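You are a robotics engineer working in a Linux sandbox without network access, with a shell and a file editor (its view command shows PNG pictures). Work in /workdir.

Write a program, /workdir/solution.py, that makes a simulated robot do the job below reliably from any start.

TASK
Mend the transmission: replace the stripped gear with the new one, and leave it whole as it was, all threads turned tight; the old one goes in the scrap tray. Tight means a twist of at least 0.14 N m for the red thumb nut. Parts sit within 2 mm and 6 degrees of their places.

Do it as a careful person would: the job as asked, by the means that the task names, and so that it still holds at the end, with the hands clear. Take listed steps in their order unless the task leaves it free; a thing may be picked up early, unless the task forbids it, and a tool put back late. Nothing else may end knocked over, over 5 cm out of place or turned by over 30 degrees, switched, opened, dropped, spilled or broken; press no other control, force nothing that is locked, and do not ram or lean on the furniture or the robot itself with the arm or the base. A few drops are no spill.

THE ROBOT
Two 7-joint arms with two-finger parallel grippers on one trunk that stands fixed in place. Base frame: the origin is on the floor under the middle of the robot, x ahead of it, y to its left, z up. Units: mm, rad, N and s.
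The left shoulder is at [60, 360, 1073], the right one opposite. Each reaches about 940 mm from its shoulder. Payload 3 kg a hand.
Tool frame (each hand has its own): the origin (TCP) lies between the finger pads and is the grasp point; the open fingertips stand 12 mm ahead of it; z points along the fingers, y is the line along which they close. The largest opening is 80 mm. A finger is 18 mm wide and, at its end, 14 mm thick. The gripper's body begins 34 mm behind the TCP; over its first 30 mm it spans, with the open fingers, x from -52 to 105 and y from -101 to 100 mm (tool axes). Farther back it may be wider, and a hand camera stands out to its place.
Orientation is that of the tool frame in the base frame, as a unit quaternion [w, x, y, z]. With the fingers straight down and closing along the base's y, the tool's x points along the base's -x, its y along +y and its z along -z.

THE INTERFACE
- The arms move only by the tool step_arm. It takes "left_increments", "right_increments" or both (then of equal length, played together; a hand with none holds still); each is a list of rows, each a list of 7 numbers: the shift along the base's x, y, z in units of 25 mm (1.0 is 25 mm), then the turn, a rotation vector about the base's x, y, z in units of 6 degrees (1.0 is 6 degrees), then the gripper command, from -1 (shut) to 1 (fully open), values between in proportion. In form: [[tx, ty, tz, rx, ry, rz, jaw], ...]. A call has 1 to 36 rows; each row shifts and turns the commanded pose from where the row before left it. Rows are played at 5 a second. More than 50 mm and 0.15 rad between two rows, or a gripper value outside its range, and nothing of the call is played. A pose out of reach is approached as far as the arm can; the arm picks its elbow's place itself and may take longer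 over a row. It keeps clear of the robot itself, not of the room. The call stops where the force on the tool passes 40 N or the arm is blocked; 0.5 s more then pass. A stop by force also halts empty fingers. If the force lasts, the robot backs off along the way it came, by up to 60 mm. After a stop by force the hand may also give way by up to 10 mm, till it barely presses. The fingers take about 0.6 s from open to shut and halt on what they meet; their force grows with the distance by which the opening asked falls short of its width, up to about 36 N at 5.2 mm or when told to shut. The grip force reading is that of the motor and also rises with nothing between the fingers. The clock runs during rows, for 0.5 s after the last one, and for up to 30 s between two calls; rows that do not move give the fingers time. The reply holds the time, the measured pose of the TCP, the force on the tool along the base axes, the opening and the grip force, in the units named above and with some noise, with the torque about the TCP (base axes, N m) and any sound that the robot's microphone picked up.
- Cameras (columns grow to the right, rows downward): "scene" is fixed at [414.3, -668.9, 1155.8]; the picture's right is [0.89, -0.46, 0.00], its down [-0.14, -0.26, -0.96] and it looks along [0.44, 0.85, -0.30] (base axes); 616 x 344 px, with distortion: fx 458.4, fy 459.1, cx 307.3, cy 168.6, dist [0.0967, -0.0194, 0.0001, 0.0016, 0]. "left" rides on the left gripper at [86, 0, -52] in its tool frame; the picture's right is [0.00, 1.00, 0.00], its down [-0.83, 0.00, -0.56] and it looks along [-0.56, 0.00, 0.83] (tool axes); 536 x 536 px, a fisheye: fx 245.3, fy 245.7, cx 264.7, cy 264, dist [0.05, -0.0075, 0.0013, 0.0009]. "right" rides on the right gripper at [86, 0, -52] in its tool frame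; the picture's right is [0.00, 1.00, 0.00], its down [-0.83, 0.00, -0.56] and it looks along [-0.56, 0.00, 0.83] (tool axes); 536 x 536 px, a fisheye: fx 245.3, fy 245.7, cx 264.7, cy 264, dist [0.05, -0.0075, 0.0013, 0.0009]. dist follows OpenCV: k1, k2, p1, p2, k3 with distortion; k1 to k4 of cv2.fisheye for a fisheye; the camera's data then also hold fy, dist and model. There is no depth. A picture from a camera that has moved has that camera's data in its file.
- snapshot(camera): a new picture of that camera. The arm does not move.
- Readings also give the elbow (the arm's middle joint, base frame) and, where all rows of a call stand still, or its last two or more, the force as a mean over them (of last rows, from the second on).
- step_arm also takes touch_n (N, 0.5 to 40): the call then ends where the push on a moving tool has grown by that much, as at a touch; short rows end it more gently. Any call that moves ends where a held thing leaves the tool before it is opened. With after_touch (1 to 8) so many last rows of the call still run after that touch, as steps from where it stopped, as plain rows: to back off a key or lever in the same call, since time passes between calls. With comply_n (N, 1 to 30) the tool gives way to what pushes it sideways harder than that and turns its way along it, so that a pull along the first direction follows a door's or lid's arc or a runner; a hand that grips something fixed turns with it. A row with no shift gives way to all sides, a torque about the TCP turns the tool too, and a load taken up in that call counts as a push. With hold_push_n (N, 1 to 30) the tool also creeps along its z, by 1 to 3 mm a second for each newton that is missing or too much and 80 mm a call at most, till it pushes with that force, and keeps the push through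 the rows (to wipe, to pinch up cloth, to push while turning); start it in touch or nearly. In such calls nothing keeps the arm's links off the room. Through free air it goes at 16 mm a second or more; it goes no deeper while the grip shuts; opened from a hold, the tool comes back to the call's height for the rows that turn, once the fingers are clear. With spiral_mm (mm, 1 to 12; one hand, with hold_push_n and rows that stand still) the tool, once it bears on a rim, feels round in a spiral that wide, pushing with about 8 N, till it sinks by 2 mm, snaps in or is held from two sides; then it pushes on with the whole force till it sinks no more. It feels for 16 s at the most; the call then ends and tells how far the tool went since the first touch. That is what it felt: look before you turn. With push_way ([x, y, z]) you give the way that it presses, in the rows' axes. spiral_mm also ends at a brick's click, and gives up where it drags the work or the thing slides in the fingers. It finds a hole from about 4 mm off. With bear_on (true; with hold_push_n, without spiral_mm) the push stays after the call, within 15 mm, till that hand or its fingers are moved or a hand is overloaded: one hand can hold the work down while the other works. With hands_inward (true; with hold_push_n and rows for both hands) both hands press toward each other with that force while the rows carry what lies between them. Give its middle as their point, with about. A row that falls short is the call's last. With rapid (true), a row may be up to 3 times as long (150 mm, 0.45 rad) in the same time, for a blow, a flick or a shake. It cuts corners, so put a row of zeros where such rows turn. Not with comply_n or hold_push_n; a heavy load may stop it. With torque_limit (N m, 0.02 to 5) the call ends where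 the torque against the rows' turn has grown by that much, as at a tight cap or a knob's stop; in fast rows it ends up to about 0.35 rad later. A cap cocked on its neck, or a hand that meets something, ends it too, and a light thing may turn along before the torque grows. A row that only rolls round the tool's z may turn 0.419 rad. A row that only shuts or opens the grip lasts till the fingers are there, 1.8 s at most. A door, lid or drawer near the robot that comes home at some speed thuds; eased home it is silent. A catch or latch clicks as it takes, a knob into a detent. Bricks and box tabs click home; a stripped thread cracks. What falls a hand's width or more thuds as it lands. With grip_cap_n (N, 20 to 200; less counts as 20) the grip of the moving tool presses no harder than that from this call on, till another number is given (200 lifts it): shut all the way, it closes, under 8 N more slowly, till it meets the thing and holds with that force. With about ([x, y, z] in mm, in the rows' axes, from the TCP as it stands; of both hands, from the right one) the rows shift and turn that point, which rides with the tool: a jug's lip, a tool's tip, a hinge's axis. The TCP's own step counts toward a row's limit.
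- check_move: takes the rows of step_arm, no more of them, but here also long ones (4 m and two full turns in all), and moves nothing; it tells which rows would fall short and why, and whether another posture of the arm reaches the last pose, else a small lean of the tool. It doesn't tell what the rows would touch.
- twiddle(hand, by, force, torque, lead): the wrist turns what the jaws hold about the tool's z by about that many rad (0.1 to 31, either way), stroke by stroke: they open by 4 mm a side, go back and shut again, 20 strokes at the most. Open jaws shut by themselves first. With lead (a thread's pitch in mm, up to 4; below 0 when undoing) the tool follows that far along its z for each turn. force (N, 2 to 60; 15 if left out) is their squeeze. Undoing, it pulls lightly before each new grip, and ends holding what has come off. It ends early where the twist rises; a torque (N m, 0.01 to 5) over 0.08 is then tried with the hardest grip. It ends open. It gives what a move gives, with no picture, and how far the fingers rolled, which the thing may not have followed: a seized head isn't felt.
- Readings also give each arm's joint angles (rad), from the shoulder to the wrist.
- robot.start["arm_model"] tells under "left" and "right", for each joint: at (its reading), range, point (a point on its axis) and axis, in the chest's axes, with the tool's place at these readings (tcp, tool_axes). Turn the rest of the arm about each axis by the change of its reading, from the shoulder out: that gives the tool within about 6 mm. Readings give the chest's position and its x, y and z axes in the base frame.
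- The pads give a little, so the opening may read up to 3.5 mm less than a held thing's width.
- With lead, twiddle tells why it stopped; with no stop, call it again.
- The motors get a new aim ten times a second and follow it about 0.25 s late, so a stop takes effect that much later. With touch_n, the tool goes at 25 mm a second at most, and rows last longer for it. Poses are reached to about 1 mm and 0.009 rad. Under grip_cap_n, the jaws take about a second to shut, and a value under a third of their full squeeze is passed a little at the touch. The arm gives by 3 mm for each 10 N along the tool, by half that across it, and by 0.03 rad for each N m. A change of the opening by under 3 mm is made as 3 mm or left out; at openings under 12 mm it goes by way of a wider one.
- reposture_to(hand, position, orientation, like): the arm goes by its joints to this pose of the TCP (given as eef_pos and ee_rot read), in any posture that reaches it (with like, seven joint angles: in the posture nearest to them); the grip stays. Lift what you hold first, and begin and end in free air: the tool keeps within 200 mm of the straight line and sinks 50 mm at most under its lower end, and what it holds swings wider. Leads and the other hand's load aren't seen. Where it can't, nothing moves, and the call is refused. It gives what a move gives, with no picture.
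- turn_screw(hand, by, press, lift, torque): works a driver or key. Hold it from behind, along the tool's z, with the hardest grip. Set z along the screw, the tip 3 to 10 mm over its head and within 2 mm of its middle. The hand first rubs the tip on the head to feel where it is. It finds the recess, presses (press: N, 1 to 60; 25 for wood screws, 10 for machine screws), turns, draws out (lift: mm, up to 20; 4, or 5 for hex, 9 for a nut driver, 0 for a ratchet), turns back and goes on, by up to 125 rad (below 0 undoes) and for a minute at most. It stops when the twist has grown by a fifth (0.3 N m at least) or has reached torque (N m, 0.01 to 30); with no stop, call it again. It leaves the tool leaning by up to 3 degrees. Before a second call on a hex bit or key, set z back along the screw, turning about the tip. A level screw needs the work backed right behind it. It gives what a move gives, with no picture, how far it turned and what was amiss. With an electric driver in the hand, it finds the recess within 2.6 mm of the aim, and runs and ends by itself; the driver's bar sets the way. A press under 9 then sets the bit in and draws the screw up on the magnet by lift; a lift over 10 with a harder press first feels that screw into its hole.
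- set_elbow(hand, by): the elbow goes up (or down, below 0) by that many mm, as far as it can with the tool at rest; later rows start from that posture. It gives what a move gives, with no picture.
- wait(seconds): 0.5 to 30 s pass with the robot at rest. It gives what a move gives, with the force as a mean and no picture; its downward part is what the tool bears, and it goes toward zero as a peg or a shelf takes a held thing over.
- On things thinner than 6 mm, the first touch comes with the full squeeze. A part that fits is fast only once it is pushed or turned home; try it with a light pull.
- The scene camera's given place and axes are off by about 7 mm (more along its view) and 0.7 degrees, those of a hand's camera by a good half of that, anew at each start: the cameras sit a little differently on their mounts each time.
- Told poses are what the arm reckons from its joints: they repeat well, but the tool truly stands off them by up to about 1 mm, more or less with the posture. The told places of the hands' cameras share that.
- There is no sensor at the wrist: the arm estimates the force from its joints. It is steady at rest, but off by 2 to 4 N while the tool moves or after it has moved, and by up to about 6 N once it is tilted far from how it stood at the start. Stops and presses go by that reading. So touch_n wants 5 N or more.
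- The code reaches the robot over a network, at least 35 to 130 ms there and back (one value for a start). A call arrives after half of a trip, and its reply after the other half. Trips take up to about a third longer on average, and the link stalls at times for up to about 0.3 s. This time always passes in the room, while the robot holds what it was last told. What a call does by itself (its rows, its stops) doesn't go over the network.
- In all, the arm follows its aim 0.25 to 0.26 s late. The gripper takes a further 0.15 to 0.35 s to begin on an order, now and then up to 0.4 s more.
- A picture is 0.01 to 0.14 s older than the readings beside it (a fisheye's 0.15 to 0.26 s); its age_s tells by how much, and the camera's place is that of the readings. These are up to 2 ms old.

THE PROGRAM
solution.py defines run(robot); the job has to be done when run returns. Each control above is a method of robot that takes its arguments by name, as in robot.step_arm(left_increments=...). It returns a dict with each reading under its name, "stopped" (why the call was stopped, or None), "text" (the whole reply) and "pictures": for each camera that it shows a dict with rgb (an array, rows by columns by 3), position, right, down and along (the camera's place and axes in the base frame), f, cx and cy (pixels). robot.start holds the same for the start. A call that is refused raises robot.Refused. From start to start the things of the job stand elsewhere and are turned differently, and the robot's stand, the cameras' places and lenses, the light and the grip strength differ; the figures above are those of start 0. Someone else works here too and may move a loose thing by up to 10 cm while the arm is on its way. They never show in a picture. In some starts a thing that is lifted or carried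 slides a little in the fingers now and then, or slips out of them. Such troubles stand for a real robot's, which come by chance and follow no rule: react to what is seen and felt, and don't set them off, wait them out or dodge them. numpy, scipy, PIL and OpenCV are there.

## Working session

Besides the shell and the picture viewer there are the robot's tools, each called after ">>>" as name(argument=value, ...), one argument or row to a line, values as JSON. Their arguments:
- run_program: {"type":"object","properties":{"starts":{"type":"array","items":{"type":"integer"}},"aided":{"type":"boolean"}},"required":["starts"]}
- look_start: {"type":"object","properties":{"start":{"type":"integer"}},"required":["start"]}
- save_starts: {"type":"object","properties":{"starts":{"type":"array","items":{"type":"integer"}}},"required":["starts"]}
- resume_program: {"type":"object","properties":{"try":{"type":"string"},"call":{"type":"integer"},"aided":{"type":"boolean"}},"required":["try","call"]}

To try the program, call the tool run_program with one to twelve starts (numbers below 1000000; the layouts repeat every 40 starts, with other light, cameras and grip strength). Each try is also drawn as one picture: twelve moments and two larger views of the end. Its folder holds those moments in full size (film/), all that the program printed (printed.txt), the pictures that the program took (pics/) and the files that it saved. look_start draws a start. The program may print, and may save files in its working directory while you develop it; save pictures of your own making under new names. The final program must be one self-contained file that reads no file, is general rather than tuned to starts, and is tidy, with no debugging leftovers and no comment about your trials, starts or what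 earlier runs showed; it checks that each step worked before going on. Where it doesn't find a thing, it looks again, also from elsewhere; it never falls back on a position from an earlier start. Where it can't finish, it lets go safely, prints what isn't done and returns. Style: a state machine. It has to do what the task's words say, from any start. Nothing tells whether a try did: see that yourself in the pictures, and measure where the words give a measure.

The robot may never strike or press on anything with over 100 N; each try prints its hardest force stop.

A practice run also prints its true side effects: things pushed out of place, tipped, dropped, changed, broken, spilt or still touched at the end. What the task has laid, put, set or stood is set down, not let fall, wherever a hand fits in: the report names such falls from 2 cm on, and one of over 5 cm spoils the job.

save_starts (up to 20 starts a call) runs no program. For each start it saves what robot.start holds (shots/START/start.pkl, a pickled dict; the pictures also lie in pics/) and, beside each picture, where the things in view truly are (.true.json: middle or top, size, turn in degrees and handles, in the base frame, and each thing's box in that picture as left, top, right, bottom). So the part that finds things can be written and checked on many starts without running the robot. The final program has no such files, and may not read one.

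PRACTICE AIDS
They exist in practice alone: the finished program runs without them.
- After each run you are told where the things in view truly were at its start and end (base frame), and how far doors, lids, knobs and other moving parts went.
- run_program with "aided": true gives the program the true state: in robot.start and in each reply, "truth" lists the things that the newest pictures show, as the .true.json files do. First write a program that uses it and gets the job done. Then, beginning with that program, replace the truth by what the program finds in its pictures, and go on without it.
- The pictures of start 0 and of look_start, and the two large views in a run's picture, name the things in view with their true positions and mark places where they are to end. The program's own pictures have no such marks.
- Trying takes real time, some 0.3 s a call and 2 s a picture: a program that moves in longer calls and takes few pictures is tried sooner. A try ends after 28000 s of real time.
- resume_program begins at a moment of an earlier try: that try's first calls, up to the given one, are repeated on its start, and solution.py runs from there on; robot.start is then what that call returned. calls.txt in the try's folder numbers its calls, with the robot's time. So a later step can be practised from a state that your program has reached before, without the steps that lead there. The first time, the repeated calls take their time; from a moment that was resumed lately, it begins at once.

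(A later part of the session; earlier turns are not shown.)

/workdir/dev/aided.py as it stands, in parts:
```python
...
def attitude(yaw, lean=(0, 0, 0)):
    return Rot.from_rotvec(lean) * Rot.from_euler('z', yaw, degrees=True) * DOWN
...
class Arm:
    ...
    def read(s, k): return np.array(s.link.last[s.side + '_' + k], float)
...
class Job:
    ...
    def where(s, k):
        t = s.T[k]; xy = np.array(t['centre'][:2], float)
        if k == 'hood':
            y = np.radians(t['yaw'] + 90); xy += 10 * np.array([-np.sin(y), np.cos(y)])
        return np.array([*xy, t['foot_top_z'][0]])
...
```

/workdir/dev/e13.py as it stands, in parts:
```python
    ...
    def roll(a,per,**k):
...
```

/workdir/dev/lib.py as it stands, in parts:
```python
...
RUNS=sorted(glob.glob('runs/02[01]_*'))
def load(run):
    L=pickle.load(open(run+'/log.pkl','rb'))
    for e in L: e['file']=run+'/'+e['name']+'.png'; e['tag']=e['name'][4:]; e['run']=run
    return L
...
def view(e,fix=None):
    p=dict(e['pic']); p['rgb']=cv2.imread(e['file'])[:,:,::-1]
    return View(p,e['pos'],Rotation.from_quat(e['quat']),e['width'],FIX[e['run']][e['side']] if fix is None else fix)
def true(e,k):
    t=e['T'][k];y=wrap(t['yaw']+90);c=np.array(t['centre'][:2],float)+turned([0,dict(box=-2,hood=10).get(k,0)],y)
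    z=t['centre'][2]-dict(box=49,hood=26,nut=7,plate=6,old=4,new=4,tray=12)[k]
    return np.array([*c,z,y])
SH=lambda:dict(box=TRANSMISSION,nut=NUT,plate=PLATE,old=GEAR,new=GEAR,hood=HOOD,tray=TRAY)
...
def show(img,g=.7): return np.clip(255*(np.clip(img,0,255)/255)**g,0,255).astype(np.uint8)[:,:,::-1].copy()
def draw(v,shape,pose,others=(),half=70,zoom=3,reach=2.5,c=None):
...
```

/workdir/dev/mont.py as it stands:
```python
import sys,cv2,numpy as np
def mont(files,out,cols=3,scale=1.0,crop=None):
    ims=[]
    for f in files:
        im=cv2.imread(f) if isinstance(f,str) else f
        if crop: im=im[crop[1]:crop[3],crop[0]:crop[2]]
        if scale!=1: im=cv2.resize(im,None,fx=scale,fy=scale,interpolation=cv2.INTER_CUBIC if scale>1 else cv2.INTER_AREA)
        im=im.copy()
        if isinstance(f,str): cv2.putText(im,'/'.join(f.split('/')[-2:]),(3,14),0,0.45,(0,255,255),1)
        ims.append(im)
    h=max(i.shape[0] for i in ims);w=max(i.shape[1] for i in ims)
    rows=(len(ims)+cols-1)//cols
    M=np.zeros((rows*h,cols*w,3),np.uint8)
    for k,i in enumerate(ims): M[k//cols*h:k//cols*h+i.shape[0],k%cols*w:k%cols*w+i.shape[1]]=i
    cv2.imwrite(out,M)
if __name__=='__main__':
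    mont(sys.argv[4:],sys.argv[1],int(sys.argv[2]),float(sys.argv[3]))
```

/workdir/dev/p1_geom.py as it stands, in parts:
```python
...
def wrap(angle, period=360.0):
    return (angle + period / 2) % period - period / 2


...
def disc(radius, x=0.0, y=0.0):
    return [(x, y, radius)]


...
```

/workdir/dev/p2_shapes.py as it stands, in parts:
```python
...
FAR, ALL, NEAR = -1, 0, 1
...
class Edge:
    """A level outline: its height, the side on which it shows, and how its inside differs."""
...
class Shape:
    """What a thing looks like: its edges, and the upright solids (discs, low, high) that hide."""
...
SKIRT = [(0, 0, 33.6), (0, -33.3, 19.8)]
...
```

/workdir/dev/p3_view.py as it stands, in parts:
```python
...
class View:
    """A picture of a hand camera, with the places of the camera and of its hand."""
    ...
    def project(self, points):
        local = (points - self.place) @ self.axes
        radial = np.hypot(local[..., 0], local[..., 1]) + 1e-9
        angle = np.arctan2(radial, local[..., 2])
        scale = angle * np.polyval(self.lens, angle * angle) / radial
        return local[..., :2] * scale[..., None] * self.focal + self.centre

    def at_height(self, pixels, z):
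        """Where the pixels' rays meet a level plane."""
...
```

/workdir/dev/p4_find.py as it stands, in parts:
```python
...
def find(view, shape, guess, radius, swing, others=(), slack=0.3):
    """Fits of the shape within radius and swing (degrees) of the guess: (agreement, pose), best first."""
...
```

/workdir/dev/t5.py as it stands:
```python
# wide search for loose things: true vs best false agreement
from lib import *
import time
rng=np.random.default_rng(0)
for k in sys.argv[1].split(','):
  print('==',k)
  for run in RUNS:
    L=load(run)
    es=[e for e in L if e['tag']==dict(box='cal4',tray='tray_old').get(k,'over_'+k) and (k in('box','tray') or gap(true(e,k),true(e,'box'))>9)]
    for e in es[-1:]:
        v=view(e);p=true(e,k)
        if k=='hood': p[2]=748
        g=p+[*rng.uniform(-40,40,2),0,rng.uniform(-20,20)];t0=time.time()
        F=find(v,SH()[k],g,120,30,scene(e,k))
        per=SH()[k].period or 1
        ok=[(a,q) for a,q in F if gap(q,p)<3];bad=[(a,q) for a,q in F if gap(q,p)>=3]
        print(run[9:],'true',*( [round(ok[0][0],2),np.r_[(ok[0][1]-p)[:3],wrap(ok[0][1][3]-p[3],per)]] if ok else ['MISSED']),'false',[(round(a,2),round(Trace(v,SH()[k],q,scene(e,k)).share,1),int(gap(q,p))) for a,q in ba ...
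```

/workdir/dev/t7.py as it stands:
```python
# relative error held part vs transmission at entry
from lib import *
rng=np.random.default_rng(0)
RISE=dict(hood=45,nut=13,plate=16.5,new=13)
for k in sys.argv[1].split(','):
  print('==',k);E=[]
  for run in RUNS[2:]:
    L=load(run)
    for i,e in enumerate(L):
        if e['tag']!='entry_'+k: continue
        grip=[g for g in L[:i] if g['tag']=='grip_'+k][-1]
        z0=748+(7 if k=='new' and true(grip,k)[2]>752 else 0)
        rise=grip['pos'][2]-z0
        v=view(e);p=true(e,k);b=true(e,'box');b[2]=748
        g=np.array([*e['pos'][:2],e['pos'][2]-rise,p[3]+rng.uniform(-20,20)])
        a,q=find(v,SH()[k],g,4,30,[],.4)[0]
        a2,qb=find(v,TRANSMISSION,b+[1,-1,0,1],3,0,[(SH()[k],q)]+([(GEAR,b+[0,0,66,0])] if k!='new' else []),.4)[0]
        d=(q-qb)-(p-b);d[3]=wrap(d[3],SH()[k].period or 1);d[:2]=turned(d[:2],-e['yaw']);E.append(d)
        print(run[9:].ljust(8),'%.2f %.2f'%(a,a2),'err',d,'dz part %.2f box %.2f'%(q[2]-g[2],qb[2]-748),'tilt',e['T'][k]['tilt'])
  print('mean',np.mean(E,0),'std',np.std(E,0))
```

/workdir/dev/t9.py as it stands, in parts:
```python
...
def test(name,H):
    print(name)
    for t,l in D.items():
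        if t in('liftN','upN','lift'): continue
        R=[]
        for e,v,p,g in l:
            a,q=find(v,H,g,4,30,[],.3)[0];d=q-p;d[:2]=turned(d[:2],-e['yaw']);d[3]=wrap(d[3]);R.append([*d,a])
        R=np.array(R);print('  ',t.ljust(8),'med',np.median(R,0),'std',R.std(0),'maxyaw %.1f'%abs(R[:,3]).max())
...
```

```bash
cd /workdir && python3 - <<'E'
s=open('dev/p2_shapes.py').read()
a=s.index('SKIRT =');b=s.index('TRAY =')
s=s[:a]+'''SKIRT = [(0, 0, 33.9), (0, -34.55, 18.25)]
CEILING = [(0, 0, 31.3), (0, -34.55, 15.65)]
HOOD = Shape(
    [Edge(SKIRT, 0, NEAR, run=5), Edge(SKIRT, 28.1, FAR, run=5), Edge(CEILING, 26, NEAR, run=5),
     Edge(disc(14.35), 26, NEAR, run=4), Edge(disc(16.8), 52.3, FAR, run=4)],
    [(disc(16), 29, 52)], faint=0.05)
'''+s[b:]
open('dev/p2_shapes.py','w').write(s)
s=open('dev/t9.py').read()
s=s[:s.index('T=disc')]+"test('hood',HOOD)\n"
open('dev/t9.py','w').write(s)
E
python3 dev/t9.py; python3 dev/t7.py hood; sed -i 's/round(Trace(v,SH()\[k\],q,scene(e,k)).share,1)/round(float(Trace(v,SH()[k],q,scene(e,k)).share),1)/' dev/t5.py; python3 dev/t5.py hood,new
```

```text
hood
   carried  med [ 0.21 -0.18  0.13 -0.25  0.72] std [0.61 0.66 0.34 0.96 0.07] maxyaw 3.2
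   low      med [-0.21 -0.12  0.05  0.16  0.89] std [0.56 0.61 0.35 1.55 0.07] maxyaw 5.8
   left     med [-0.21 -0.23 -0.15 -0.21  0.99] std [0.47 0.72 0.51 0.42 0.03] maxyaw 0.7
   over     med [ 0.1  -0.36  0.18 -0.14  1.  ] std [0.76 0.57 0.46 1.96 0.08] maxyaw 6.9
   near     med [-0.03 -0.51  0.21  0.07  0.98] std [0.6  0.69 0.2  0.46 0.03] maxyaw 1.2
   up       med [ 0.01 -0.12  0.3   0.06  0.73] std [0.7  0.58 0.3  0.5  0.06] maxyaw 1.2
   above    med [ 0.16 -0.51  0.2  -0.14  0.8 ] std [ 0.58  0.58  0.36 14.2   0.13] maxyaw 46.3
== hood
start10  0.87 0.79 err [-0.92  0.13 -0.36  0.19] dz part 0.44 box 0.19 tilt 1
start11  0.46 0.80 err [  2.88  -0.27  -0.16 -20.56] dz part -0.05 box -0.59 tilt 0
start13  0.66 0.73 err [ 0.17 -1.06  0.43  0.18] dz part 0.78 box -0.05 tilt 0
start3   0.81 0.63 err [-0.37 -0.37 -0.2  -0.72] dz part 0.46 box 0.47 tilt 0
start4   0.90 0.83 err [ 0.03 -0.85 -0.27 -0.01] dz part -0.17 box 0.20 tilt 0
start5   0.91 0.83 err [-0.73  0.01 -0.45  0.19] dz part 0.07 box -0.18 tilt 0
start6   0.62 0.81 err [ 0.13 -0.31 -0.54 -1.76] dz part -0.15 box -0.11 tilt 0
start7   0.79 0.76 err [-0.12  0.07 -0.05 -7.81] dz part 0.85 box 0.50 tilt 0
start8   0.93 0.82 err [ 0.04  0.35 -0.43 -0.56] dz part 0.49 box 0.72 tilt 0
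start9   0.82 0.74 err [-0.03 -1.15 -0.76 -0.32] dz part 0.57 box 0.73 tilt 0
mean [ 0.11 -0.35 -0.28 -3.12] std [0.99 0.49 0.31 6.25]
== hood
start1 true 0.98 [-0.7  -0.35 -0.05  0.26] false [(0.39, 0.8, 101), (0.36, 0.8, 27), (0.32, 0.8, 62)] 1.1s
start10 true 1.0 [ 0.67 -0.24 -0.41 -0.2 ] false [(0.38, 0.9, 28), (0.37, 0.5, 130), (0.36, 0.9, 110)] 1.2s
start11 true 1.0 [ 0.12 -0.19  0.33  0.1 ] false [(0.43, 1.0, 81), (0.42, 0.9, 102), (0.34, 1.0, 92)] 1.1s
start12 true 0.94 [ 0.44 -0.99  0.36 -0.65] false [(0.36, 0.6, 104), (0.35, 0.8, 27), (0.34, 0.8, 98)] 1.1s
start13 true 1.0 [ 0.71 -0.74  0.07 -0.15] false [(0.46, 0.8, 52), (0.46, 0.8, 29), (0.38, 0.8, 30)] 1.0s
start3 true 1.0 [ 1.99 -0.43  0.65  0.64] false [(0.41, 0.9, 84), (0.36, 0.8, 27), (0.34, 0.8, 72)] 1.1s
start4 true 1.0 [ 0.02 -0.36  0.2  -0.15] false [(0.51, 0.8, 27), (0.47, 0.9, 105), (0.46, 0.9, 106)] 1.2s
start5 true 1.0 [0.08 1.05 1.22 0.32] false [(0.55, 0.5, 129), (0.52, 0.6, 135), (0.46, 0.5, 132)] 1.3s
start6 true 0.91 [-0.48 -0.32 -0.13  1.2 ] false [(0.45, 0.9, 105), (0.43, 0.9, 106), (0.4, 0.9, 111)] 1.2s
start7 true 0.99 [ 0.07 -0.41  0.1  -0.41] false [(0.52, 0.6, 111), (0.46, 0.7, 83), (0.4, 0.7, 97)] 1.1s
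start8 true 1.0 [-0.52 -1.44  0.57 -0.06] false [(0.43, 0.8, 31), (0.42, 0.8, 47), (0.42, 1.0, 94)] 1.1s
start9 true 0.99 [ 0.42 -0.76  1.11 -0.56] false [(0.36, 0.8, 28), (0.34, 0.8, 48), (0.33, 0.9, 83)] 1.2s
== new
start0 true 0.86 [-0.58  0.8  -0.23 -1.35] false [(0.45, 1.0, 36), (0.44, 1.0, 29), (0.28, 1.0, 34)] 1.1s
start1 true 0.79 [-0.72  0.03  0.4   5.15] false [(0.49, 0.7, 127), (0.48, 0.8, 121), (0.44, 0.9, 100)] 1.2s
start10 true 0.79 [1.09 0.55 0.26 0.67] false [(0.41, 0.9, 100), (0.39, 0.9, 98), (0.38, 0.9, 98)] 1.2s
start11 true 0.8 [ 0.78  0.94  0.6  -0.56] false [(0.43, 1.0, 3), (0.36, 1.0, 4), (0.36, 1.0, 4)] 1.2s
start12 true 0.85 [-1.07 -0.02  0.51  2.1 ] false [(0.56, 0.6, 134), (0.52, 0.7, 130), (0.49, 0.5, 149)] 1.1s
start13 true 0.83 [-0.41 -0.07  0.17  1.01] false [(0.69, 0.4, 129), (0.64, 0.4, 131), (0.59, 0.3, 129)] 1.1s
start3 true 0.82 [ 0.52  0.98 -0.22 -0.43] false [(0.44, 0.8, 56), (0.39, 0.8, 64), (0.36, 1.0, 36)] 1.3s
start31 true 0.8 [1.04 0.75 0.55 2.75] false [(0.36, 1.0, 4), (0.34, 1.0, 29), (0.29, 0.9, 18)] 1.2s
start4 true 0.82 [-0.03  0.58  0.49 -0.66] false [(0.34, 1.0, 29), (0.34, 1.0, 17), (0.33, 1.0, 30)] 1.3s
start5 true 0.82 [-1.13  1.03  0.11 -2.56] false [(0.29, 0.5, 101), (0.27, 0.5, 102), (0.26, 0.5, 101)] 1.2s
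start6 true 0.81 [-0.06  1.    0.4   0.12] false [(0.44, 1.0, 6), (0.32, 0.7, 103), (0.31, 0.5, 114)] 1.0s
start7 true 0.8 [ 0.38  1.21  0.48 -3.  ] false [(0.58, 0.7, 129), (0.54, 0.6, 134), (0.43, 0.8, 117)] 1.0s
start8 true 0.78 [ 0.24 -0.7   0.59  2.35] false [(0.68, 0.4, 132), (0.66, 0.4, 134), (0.46, 0.6, 125)] 1.0s
start9 true 0.79 [-0.1   0.12  0.59 -1.11] false [(0.58, 0.6, 133), (0.44, 0.6, 133), (0.37, 0.8, 125)] 1.2s
```

```bash
cd /workdir && cat > dev/t12.py <<'E'
from lib import *
RISE=dict(hood=45,nut=13,plate=16.5,new=13)
ims=[]
for run in('runs/021_start5','runs/021_start3'):
  L=load(run)
  for tag,k,half in(('entry_nut','nut',38),('entry_plate','plate',58),('near_plate','plate',45),('above_new','new',80)):
    e=[e for e in L if e['tag']==tag][-1];v=view(e);p=true(e,k)
    p[2]=748 if tag.startswith('near') else e['pos'][2]-RISE[k]
    a,q=find(v,SH()[k],p,4,8,[],.4)[0];print(tag,a,q-p)
    ims.append(draw(v,SH()[k],q,[],half,200/half))
mont(ims,'m.png',4)
E
python3 dev/t12.py
```

```text
entry_nut 0.9672131147540983 [-0.77  0.99 -0.19 -0.  ]
entry_plate 0.7083333333333334 [ 0.3   0.77 -0.45 -0.  ]
near_plate 0.8130841121495327 [ 0.46  0.95 -0.17  0.  ]
above_new 0.9333333333333333 [-1.04  0.97  1.76  0.18]
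entry_nut 0.8571428571428571 [ 2.58 -0.04 -0.31 -0.  ]
entry_plate 0.7692307692307693 [ 1.71  0.29  0.17 -0.  ]
near_plate 0.7547169811320755 [ 2.38  0.41 -0.58  0.  ]
above_new 0.8278145695364238 [ 0.82 -0.8   1.26  0.93]
```

View /workdir/m.png

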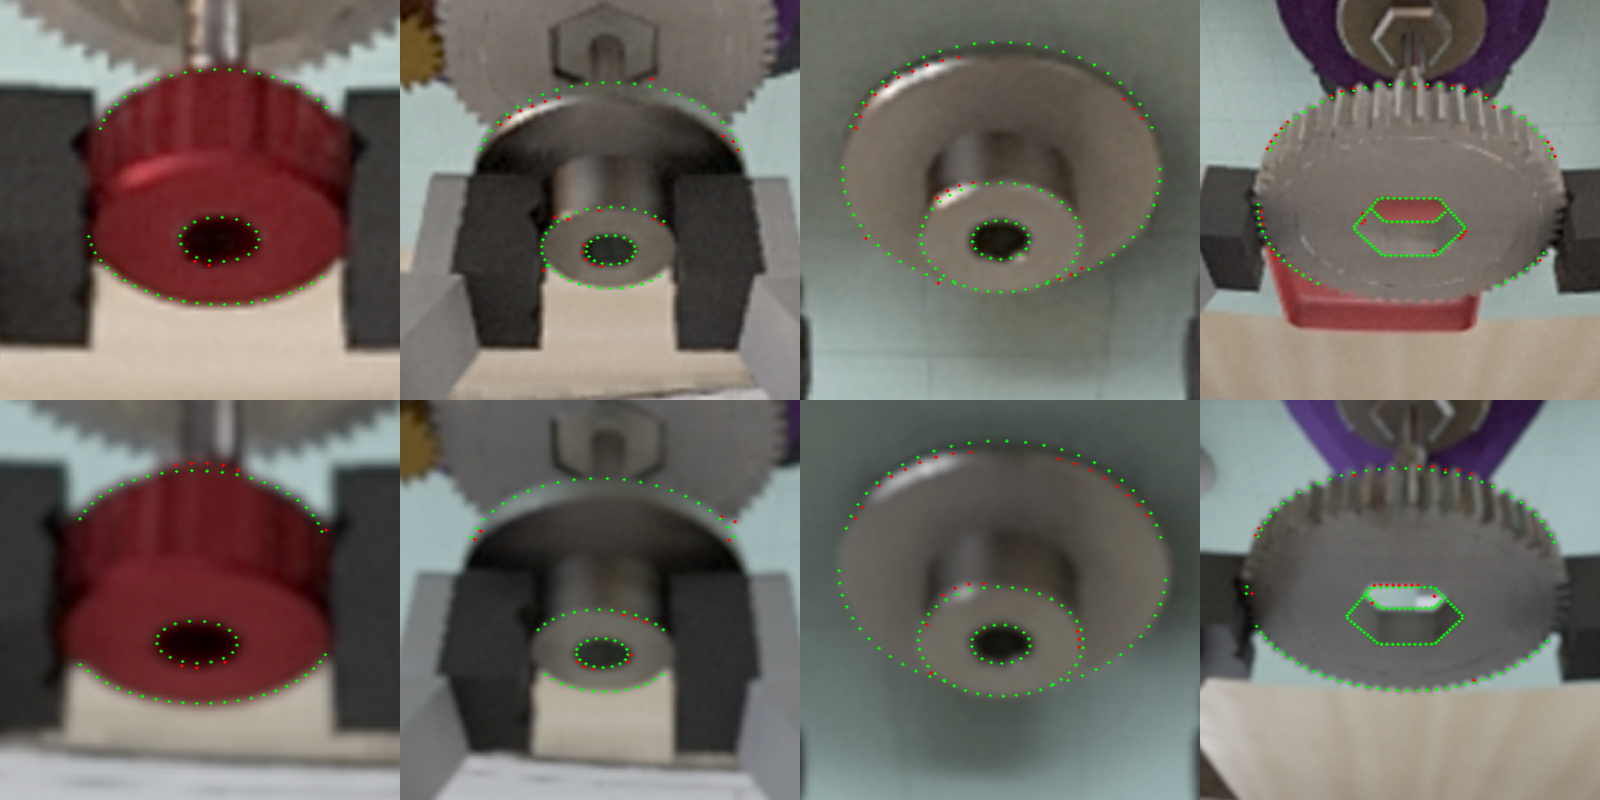

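```bash
cd /workdir && cat > dev/t13.py <<'E'
from lib import *
def rel(e,k,z,slack=.3):
    v=view(e);p=true(e,k);b=true(e,'box');b[2]=748;g=p.copy();g[2]=z
    a,q=find(v,SH()[k],g,2,0,[],slack)[0]
    a2,qb=find(v,TRANSMISSION,b,2,0,[(SH()[k],q),(GEAR,b+[0,0,66,0])],.3)[0]
    d=(q-qb)-(p-b);return np.r_[d[:2],q[2]-z,qb[2]-748,a,(q-p)[0],(qb-b)[0]]
for k,rise,seat in(('nut',13,86),('plate',16.5,74)):
  R=[]
  for run in RUNS[2:]:
    L=load(run);G=lambda t:[e for e in L if e['tag']==t]
    if not G('entry_'+k): continue
    e=G('entry_'+k)[0];grip=G('grip_'+k)[-1]
    r=[rel(G('near_'+k)[0],k,748+seat),rel(G('off_nut')[0],k,748+92) if k=='nut' else rel(G('grip_plate')[0],k,748+seat),rel(e,k,e['pos'][2]-grip['pos'][2]+748),rel(G('above_'+k)[0],k,G('above_'+k)[0]['pos'][2]-grip['pos'][2]+748)]
    R.append(r);print(run[9:].ljust(8),*[x[[0,1,2,3,5,6]].round(1) for x in r])
  R=np.array(R);print(k,'mean',R.mean(0),'std',R.std(0),'diff',(R[:,2]-R[:,1]).mean(0),(R[:,2]-R[:,1]).std(0),sep='\n')
E
python3 dev/t13.py
```

```text
start10  [-0.6  0.   0.5  0.6  1.1  1.7] [ 2.6  0.8 -0.1  0.   3.2  0.6] [1.1 0.  0.2 0.3 2.  0.9] [-0.2 -1.5  0.   0.7  1.4  1.6]
start11  [-0.7  0.2 -0.2 -0.2 -0.7  0.1] [-0.5  2.8 -0.1 -0.  -0.3  0.2] [ 1.3  0.9 -0.  -0.9  0.5 -0.7] [ 0.5 -0.7  0.   0.4  0.5 -0.1]
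start12  [-0.7  0.2  0.2  0.2 -1.2 -0.5] [ 2.9  3.  -0.   0.3  2.7 -0.2] [ 0.8  0.2  0.8  0.2  0.2 -0.7] [ 2.4 -0.2  0.8  0.4  1.7 -0.8]
start13  [-0.6  0.1 -0.4 -0.5 -0.2  0.4] [ 3.1  3.1 -0.   0.   2.6 -0.4] [ 1.6  0.5 -0.5 -0.2  1.9  0.2] [ 0.4 -0.1 -0.6  0.1  1.3  0.8]
start3   [-0.4 -0.1  0.2  0.2  1.2  1.7] [-1.9 -4.  -0.  -0.5 -1.1  0.8] [ 1.5 -0.1 -0.3  0.   2.4  0.8] [-0.4 -0.8  0.  -0.1  1.5  1.9]
start4   [-0.9  0.2  0.3  0.2 -1.3 -0.4] [ 2.9  1.3 -0.1  0.3  2.5 -0.4] [ 0.4  0.4  0.4  0.1  0.2 -0.1] [ 0.5  0.8  0.3 -0.5 -0.2 -0.7]
start5   [-0.1  0.3  0.6  1.1 -0.8 -0.7] [-2.8 -3.1  0.3  0.1 -3.6 -0.8] [-0.1 -0.3 -0.   0.5 -0.7 -0.6] [-0.7  0.7 -0.5 -0.7 -1.3 -0.6]
start6   [-0.5  0.2 -0.1 -0.1 -0.1  0.4] [ 3.8  4.  -0.1  0.1  3.6 -0.2] [ 1.4  0.6 -0.4  0.1  2.   0.6] [ 0.8 -0.6 -0.7 -0.3  0.9  0.1]
start7   [-1.2  0.2  0.2 -0.1 -1.2 -0. ] [ 3.2  1.8 -0.1  0.2  3.2  0. ] [0.8 0.4 0.5 0.4 1.1 0.3] [-0.2 -0.1  0.2  0.3 -0.2 -0. ]
start8   [-1.2  0.2  0.2 -0.2 -2.2 -0.9] [ 5.1  1.5 -0.   0.   4.  -1.1] [ 0.5  0.1  0.8  0.4 -0.4 -1. ] [ 0.  -0.6  0.4  0.3 -0.1 -0.2]
start9   [-0.5  0.4 -0.1 -0.1  0.3  0.8] [ 1.4  2.6 -0.1  0.   1.4  0. ] [1.6 0.5 0.  0.1 2.1 0.5] [ 1.2 -0.1  0.4  0.3  2.   0.7]
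nut
mean
[[-0.68  0.18  0.13  0.1   0.79 -0.45  0.23]
 [ 1.8   1.24 -0.03  0.05  0.21  1.66 -0.14]
 [ 0.99  0.28  0.13  0.1   0.87  1.02  0.02]
 [ 0.4  -0.3   0.03  0.07  0.85  0.68  0.27]]
std
[[0.32 0.12 0.28 0.41 0.05 0.99 0.85]
 [2.37 2.44 0.1  0.21 0.07 2.25 0.55]
 [0.54 0.34 0.41 0.36 0.05 1.06 0.64]
 [0.83 0.63 0.43 0.4  0.08 0.98 0.87]]
diff
[-0.81 -0.96  0.16  0.05  0.65 -0.65  0.16]
[2.39 2.17 0.44 0.37 0.06 2.28 0.46]
start10  [ 1.8  0.4 -0.5  0.2  2.7  0.9] [ 1.8 -0.3 -0.4  0.4  2.9  1.1] [ 1.1  0.2 -0.2  0.1  2.   0.9] [ 0.9 -1.7 -0.1  0.2  2.1  1.3]
start11  [ 0.6  1.  -0.2 -0.   0.2 -0.4] [ 1.4  0.8 -0.5 -0.2  0.9 -0.5] [ 1.2  0.5  0.4  0.1  1.1 -0.1] [ 1.9 -0.8 -0.2 -1.   1.2 -0.7]
start12  [ 1.4 -0.  -0.5  0.1  1.  -0.4] [ 1.   0.6 -0.4  0.2  0.5 -0.6] [ 0.9  0.5 -0.2  1.1  0.4 -0.4] [ 1.6 -1.6 -0.4  0.2  0.7 -0.9]
start13  [ 1.9  0.3 -0.4 -0.1  2.3  0.4] [ 2.4  0.9 -0.7  0.   2.5  0.2] [ 1.2 -0.  -0.  -0.1  1.5  0.3] [ 2.3  1.  -0.2 -0.7  2.1 -0.2]
start3   [ 0.3  0.  -0.3  0.   0.5  0.2] [ 2.1 -0.4 -0.4  0.3  3.   0.9] [ 1.  -0.  -0.   0.2  1.6  0.5] [ 0.7 -1.1 -0.4  0.1  2.3  1.6]
start4   [ 2.5  0.4 -0.4  0.8  1.3 -1.2] [ 1.5  0.9 -0.3  0.3  0.7 -0.8] [ 2.2  0.1  0.2  0.3  1.5 -0.8] [ 1.6  0.2 -0.2 -0.1  0.9 -0.6]
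start5   [ 0.9  0.3 -0.2  0.2  0.3 -0.7] [ 2.  -0.1 -0.1  0.2  1.1 -0.8] [ 1.1 -0.1 -0.3  0.2  0.2 -0.8] [ 1.8 -1.  -0.3  0.4  1.  -0.8]
start6   [-0.5  0.2  0.1 -0.1 -0.4  0.1] [ 3.1  0.5 -0.4 -0.1  3.5  0.4] [ 1.7  0.8 -0.  -0.2  2.   0.4] [ 2.  -0.7 -0.1 -0.4  1.8 -0.2]
start7   [ 2.   0.3 -0.5  0.6  1.9 -0.1] [ 1.9  0.8 -0.5  0.5  1.9 -0.1] [ 1.8  0.9 -0.   0.2  1.8  0. ] [ 1.6 -0.8 -0.  -0.1  1.1 -0.4]
start8   [ 0.9  0.3 -0.2  0.2  0.1 -0.8] [ 3.1  0.4 -0.6  0.3  2.2 -0.9] [ 1.5  0.1  0.1  0.1  0.8 -0.7] [ 1.2  1.8  0.5  0.3  1.  -0.2]
start9   [ 1.1 -0.4 -0.6  0.1  1.8  0.7] [ 3.   0.8 -0.7  0.2  3.5  0.4] [ 1.5 -0.2  0.6 -0.   2.   0.5] [2.4 0.2 0.3 0.4 2.8 0.4]
plate
mean
[[ 1.18  0.25 -0.33  0.18  0.54  1.07 -0.11]
 [ 2.12  0.45 -0.45  0.19  0.5   2.06 -0.06]
 [ 1.37  0.26  0.05  0.17  0.71  1.36 -0.01]
 [ 1.62 -0.41 -0.09 -0.06  0.8   1.56 -0.06]]
std
[[0.81 0.32 0.2  0.26 0.06 0.96 0.62]
 [0.68 0.46 0.17 0.2  0.1  1.06 0.67]
 [0.39 0.34 0.26 0.31 0.05 0.61 0.57]
 [0.52 1.02 0.27 0.43 0.08 0.65 0.79]]
diff
[-0.75 -0.2   0.49 -0.02  0.2  -0.7   0.05]
[0.7  0.49 0.38 0.3  0.12 0.75 0.19]
```

```bash
cd /workdir && cat >> dev/p4_find.py <<'E'


def sight_board(view):
    """The rough pose of the green board, if any of it shows, and whether all of it does."""
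    red, green, _ = cv2.GaussianBlur(view.rgb, (0, 0), 2).transpose(2, 0, 1)
    greenness = np.where(green > 25, (green - red) / (green + red + 1), -1)
    level = np.percentile(greenness, 99)
    mask = greenness > max(level - 0.05, np.median(greenness[green > 25]) + 0.04)
    count, labels, stats, _ = cv2.connectedComponentsWithStats(
        cv2.morphologyEx(mask.astype(np.uint8), cv2.MORPH_OPEN, np.ones((3, 3))))
    if count < 2 or stats[1:, cv2.CC_STAT_AREA].max() < 1500:
        return None, False
    pixels = np.argwhere(labels == 1 + stats[1:, cv2.CC_STAT_AREA].argmax())[:, ::-1]
    depth = 300.0
    flat = (view.at_height(pixels, view.place[2] - depth) - view.place)[:, :2]
    middle, sides, yaw = cv2.minAreaRect(flat.astype(np.float32))
    scale = 2 * BOARD_HALF[0] / min(sides)
    pose = np.r_[view.place + scale * np.r_[middle, -depth], wrap(yaw + 90 * (sides[0] > sides[1]), 180)]
    if abs(scale * max(sides) / (2 * BOARD_HALF[1]) - 1) > 0.1:
        return pose, False
    pose, agreement = fit([view], BOARD, pose, [20, 20, 20, 3], reaches=(10, 6, 4, 3))
    return pose, agreement > 0.5
E
cat > dev/t14.py <<'E'
from lib import *
import json
n=0
for i in range(40):
    s=pickle.load(open(f'shots/{i}/start.pkl','rb'));out=[]
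    T=[t for f in glob.glob(f'shots/{i}/pics/*.true.json') for t in (lambda j:j if isinstance(j,list) else j.get('things',j.get('truth')))(json.load(open(f))) if t['name']=='repair board'][0]
    for side in('left','right'):
        v=View(s['pictures'][side],np.array(s[side+'_eef_pos']),Rotation.from_quat(np.roll(s[side+'_ee_rot'],-1)),80,np.zeros(6))
        p,ok=sight_board(v);out+=[ok,None if p is None else np.round(p-[*T['centre'][:2],748,0]).astype(int)]
    print(i,*out,end=' | ' if i%2==0 else '\n')
E
python3 dev/t14.py
```

```text
0 True [-3 -4 -3  0] True [-3 -3  3 -1] | Traceback (most recent call last):
  File "/workdir/dev/t14.py", line 6, in <module>
    T=[t for f in glob.glob(f'shots/{i}/pics/*.true.json') for t in (lambda j:j if isinstance(j,list) else j.get('things',j.get('truth')))(json.load(open(f))) if t['name']=='repair board'][0]
      ~~~~~~~~~~~~~~~~~~~~~~~~~~~~~~~~~~~~~~~~~~~~~~~~~~~~~~~~~~~~~~~~~~~~~~~~~~~~~~~~~~~~~~~~~~~~~~~~~~~~~~~~~~~~~~~~~~~~~~~~~~~~~~~~~~~~~~~~~~~~~~~~~~~~~~~~~~~~~~~~~~~~~~~~~~~~~~~~~~~~~~^^^
IndexError: list index out of range
```

```bash
cd /workdir && python3 - <<'E'
s=open('dev/t14.py').read()
s=s.replace("=='repair board'][0]","=='transmission'][0];T['centre']=np.array(T['centre'])+[5,-2,0]")
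open('dev/t14.py','w').write(s)
E
python3 dev/t14.py
```

```text
0 True [-3 -4 -3  0] True [-3 -3  3 -1] | Traceback (most recent call last):
  File "/workdir/dev/t14.py", line 6, in <module>
    T=[t for f in glob.glob(f'shots/{i}/pics/*.true.json') for t in (lambda j:j if isinstance(j,list) else j.get('things',j.get('truth')))(json.load(open(f))) if t['name']=='transmission'][0];T['centre']=np.array(T['centre'])+[5,-2,0]
      ~~~~~~~~~~~~~~~~~~~~~~~~~~~~~~~~~~~~~~~~~~~~~~~~~~~~~~~~~~~~~~~~~~~~~~~~~~~~~~~~~~~~~~~~~~~~~~~~~~~~~~~~~~~~~~~~~~~~~~~~~~~~~~~~~~~~~~~~~~~~~~~~~~~~~~~~~~~~~~~~~~~~~~~~~~~~~~~~~~~~~~^^^
IndexError: list index out of range
```

```bash
cd /workdir && find shots/1 shots/0 -type f | head -30; find shots -name '*true.json' | wc -l; head -c 600 $(find shots -name '*left.true.json' | head -1)
```

```text
shots/1/start.pkl
shots/1/pics/000_scene.png
shots/1/pics/000_left.json
shots/1/pics/000_left.png
shots/1/pics/000_scene.json
shots/1/pics/000_scene.true.json
shots/1/pics/000_right.true.json
shots/1/pics/000_right.png
shots/1/pics/000_left.true.json
shots/1/pics/000_right.json
shots/0/start.pkl
shots/0/pics/000_scene.png
shots/0/pics/000_left.json
shots/0/pics/000_left.png
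shots/0/pics/000_scene.json
shots/0/pics/000_scene.true.json
shots/0/pics/000_right.true.json
shots/0/pics/000_right.png
shots/0/pics/000_left.true.json
shots/0/pics/000_right.json
120
{"time_s": 0.0, "things": [{"name": "new gear", "centre": [800.0, -130.0, 759.0], "size": [54.0, 54.0, 8.0], "yaw": -90.0, "tilt": 0, "foot_top_z": [755.0, 763.0], "box": [86, 274, 107, 296]}, {"name": "pressure plate", "centre": [785.0, 50.0, 828.0], "size": [38.0, 38.0, 12.0], "yaw": -90.0, "tilt": 0, "foot_top_z": [822.0, 834.0], "box": [141, 294, 160, 309]}, {"name": "red thumb nut", "centre": [785.0, 50.0, 841.0], "size": [22.0, 22.0, 14.0], "yaw": -90.0, "tilt": 0, "foot_top_z": [834.0, 848.0], "box": [140, 303, 154, 315]}, {"name": "clear gear hood", "centre": [785.0, 40.0, 828.0], "siz
```

```bash
cd /workdir && cat > dev/t14.py <<'E'
from lib import *
import json
for i in range(40):
    s=pickle.load(open(f'shots/{i}/start.pkl','rb'));out=[]
    T={t['name']:t for f in glob.glob(f'shots/{i}/pics/*.true.json') for t in json.load(open(f))['things']}
    B=[np.array(T[k]['centre'][:2])+d for k,d in(('repair board',(0,0)),('transmission',(5,-2)),('new gear',(-10,180)),('scrap tray',(-10,-195))) if k in T]
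    if not B: print(i,'no truth',list(T));B=[np.zeros(2)]
    for side in('left','right'):
        v=View(s['pictures'][side],np.array(s[side+'_eef_pos']),Rotation.from_quat(np.roll(s[side+'_ee_rot'],-1)),80,np.zeros(6))
        p,ok=sight_board(v);out+=[ok,None if p is None else np.round(p-[*B[0],748,0]).astype(int)]
    print(i,*out,end=' | ' if i%2==0 else '\n')
E
python3 dev/t14.py
```

```text
0 True [-3 -4 -3  0] True [-3 -3  3 -1] | 1 True [2 8 5 0] True [-2 -2  3  0]
2 True [-3 -2  0  0] True [-8  1  0  0] | 3 True [ 0 -6 -5  0] True [ 2 -4 -7  1]
4 True [ 1 -4  5  0] True [-1  4  4  0] | 5 True [ 5  2 -3  0] True [ 2  1 -8  0]
6 True [5 3 3 0] True [-5  1 -7  1] | 7 True [ 8 -1 -9  0] True [0 2 0 0]
8 True [ 7  6 -6  0] True [-6 -4 -3  0] | 9 True [-2 -7  1  1] True [-5 -7  0  0]
10 True [-9  5 -8 -1] True [ 5  1 -5  0] | 11 True [-3  2  6  0] True [-7 -8  6  0]
12 True [-6 -3 -1  0] True [-3  1  2  0] | 13 True [-3 -3 -8 -1] True [ 0  4 -6  0]
14 True [-1  0 -3  0] True [-12 -10   8   0] | 15 True [  5  -6 -12   0] True [ 3  5  3 -1]
16 True [ 0  2 -2  0] True [-1 -3  0 -1] | 17 True [-9 -4 -8  0] True [-3  2  0  0]
18 True [ 3  1 -7  0] True [ 2  5 -6  0] | 19 True [-3  1 -1  0] True [-5 -2 -9  0]
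20 True [-8 -3  3 -1] True [2 8 0 0] | 21 True [ 4  1  0 -1] True [-7 -4 -2  0]
22 True [ 6  3 -8  0] True [ 0 -2  4 -1] | 23 True [-7  1 -1  0] True [ 1  1 -2  0]
24 True [ 4  1 -1  0] True [ 2 -3  1  0] | 25 True [-6 -3  4  0] True [-2  1 -1  0]
26 True [ 0 -2  3  1] True [-5 -2  8  0] | 27 True [1 2 2 0] True [-2 -2 -6  0]
28 True [ 1 -5  6  1] True [ 0 -2 -4  0] | 29 True [ 1 -6  4  0] True [ 3  1 -3  0]
30 True [ 2 -2 -6  0] True [-2  0 -6  0] | 31 True [ 1 -1  8  0] True [ 3 -2  4  0]
32 True [-4 -8  4  0] True [-2  1  0  0] | 33 True [ 3  5 -6 -1] True [-4  1 -2  0]
34 True [ 1  2 -6  0] True [ 0 -2 -2  0] | 35 True [-5  5 -3  0] True [ 3 -4  1  0]
36 True [ 4 -6 -5  0] True [0 5 5 0] | 37 True [ 3 -2 -3  0] True [ 2  5 -7 -1]
38 True [-3  0  1  0] True [ 2 -4  3  0] | 39 True [ 1  1 -4  0] True [-2 -7 -1  1]
```

```bash
cd /workdir && cat > dev/t15.py <<'E'
from lib import *
L=load('runs/021_start5');e=[e for e in L if e['tag']=='left_old'][-1];v=view(e);z=2.5
im=cv2.resize(show(v.rgb)[270:450,60:480],None,fx=z*1.4,fy=z*1.4,interpolation=cv2.INTER_CUBIC);h=e['width']/2;print(e['width'])
for sg in(1,-1):
  for (x,t0,t1,z0,z1),c in zip([(9,0,14,-11,12),(10,5,30,-22,-11),(12,15,48,-34,-22)],[(0,255,0),(0,255,255),(0,0,255)]):
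    P=np.array([[x,sg*(h+t0),z0],[x,sg*(h+t1),z0],[x,sg*(h+t1),z1],[x,sg*(h+t0),z1]])
    px=(v.project(e['pos']+v.attitude.apply(P))-[60,270])*z*1.4
    cv2.polylines(im,[px.astype(np.int32)],True,c,1,cv2.LINE_AA)
cv2.imwrite('m.png',im)
E
python3 dev/t15.py
```

```text
63.4
```

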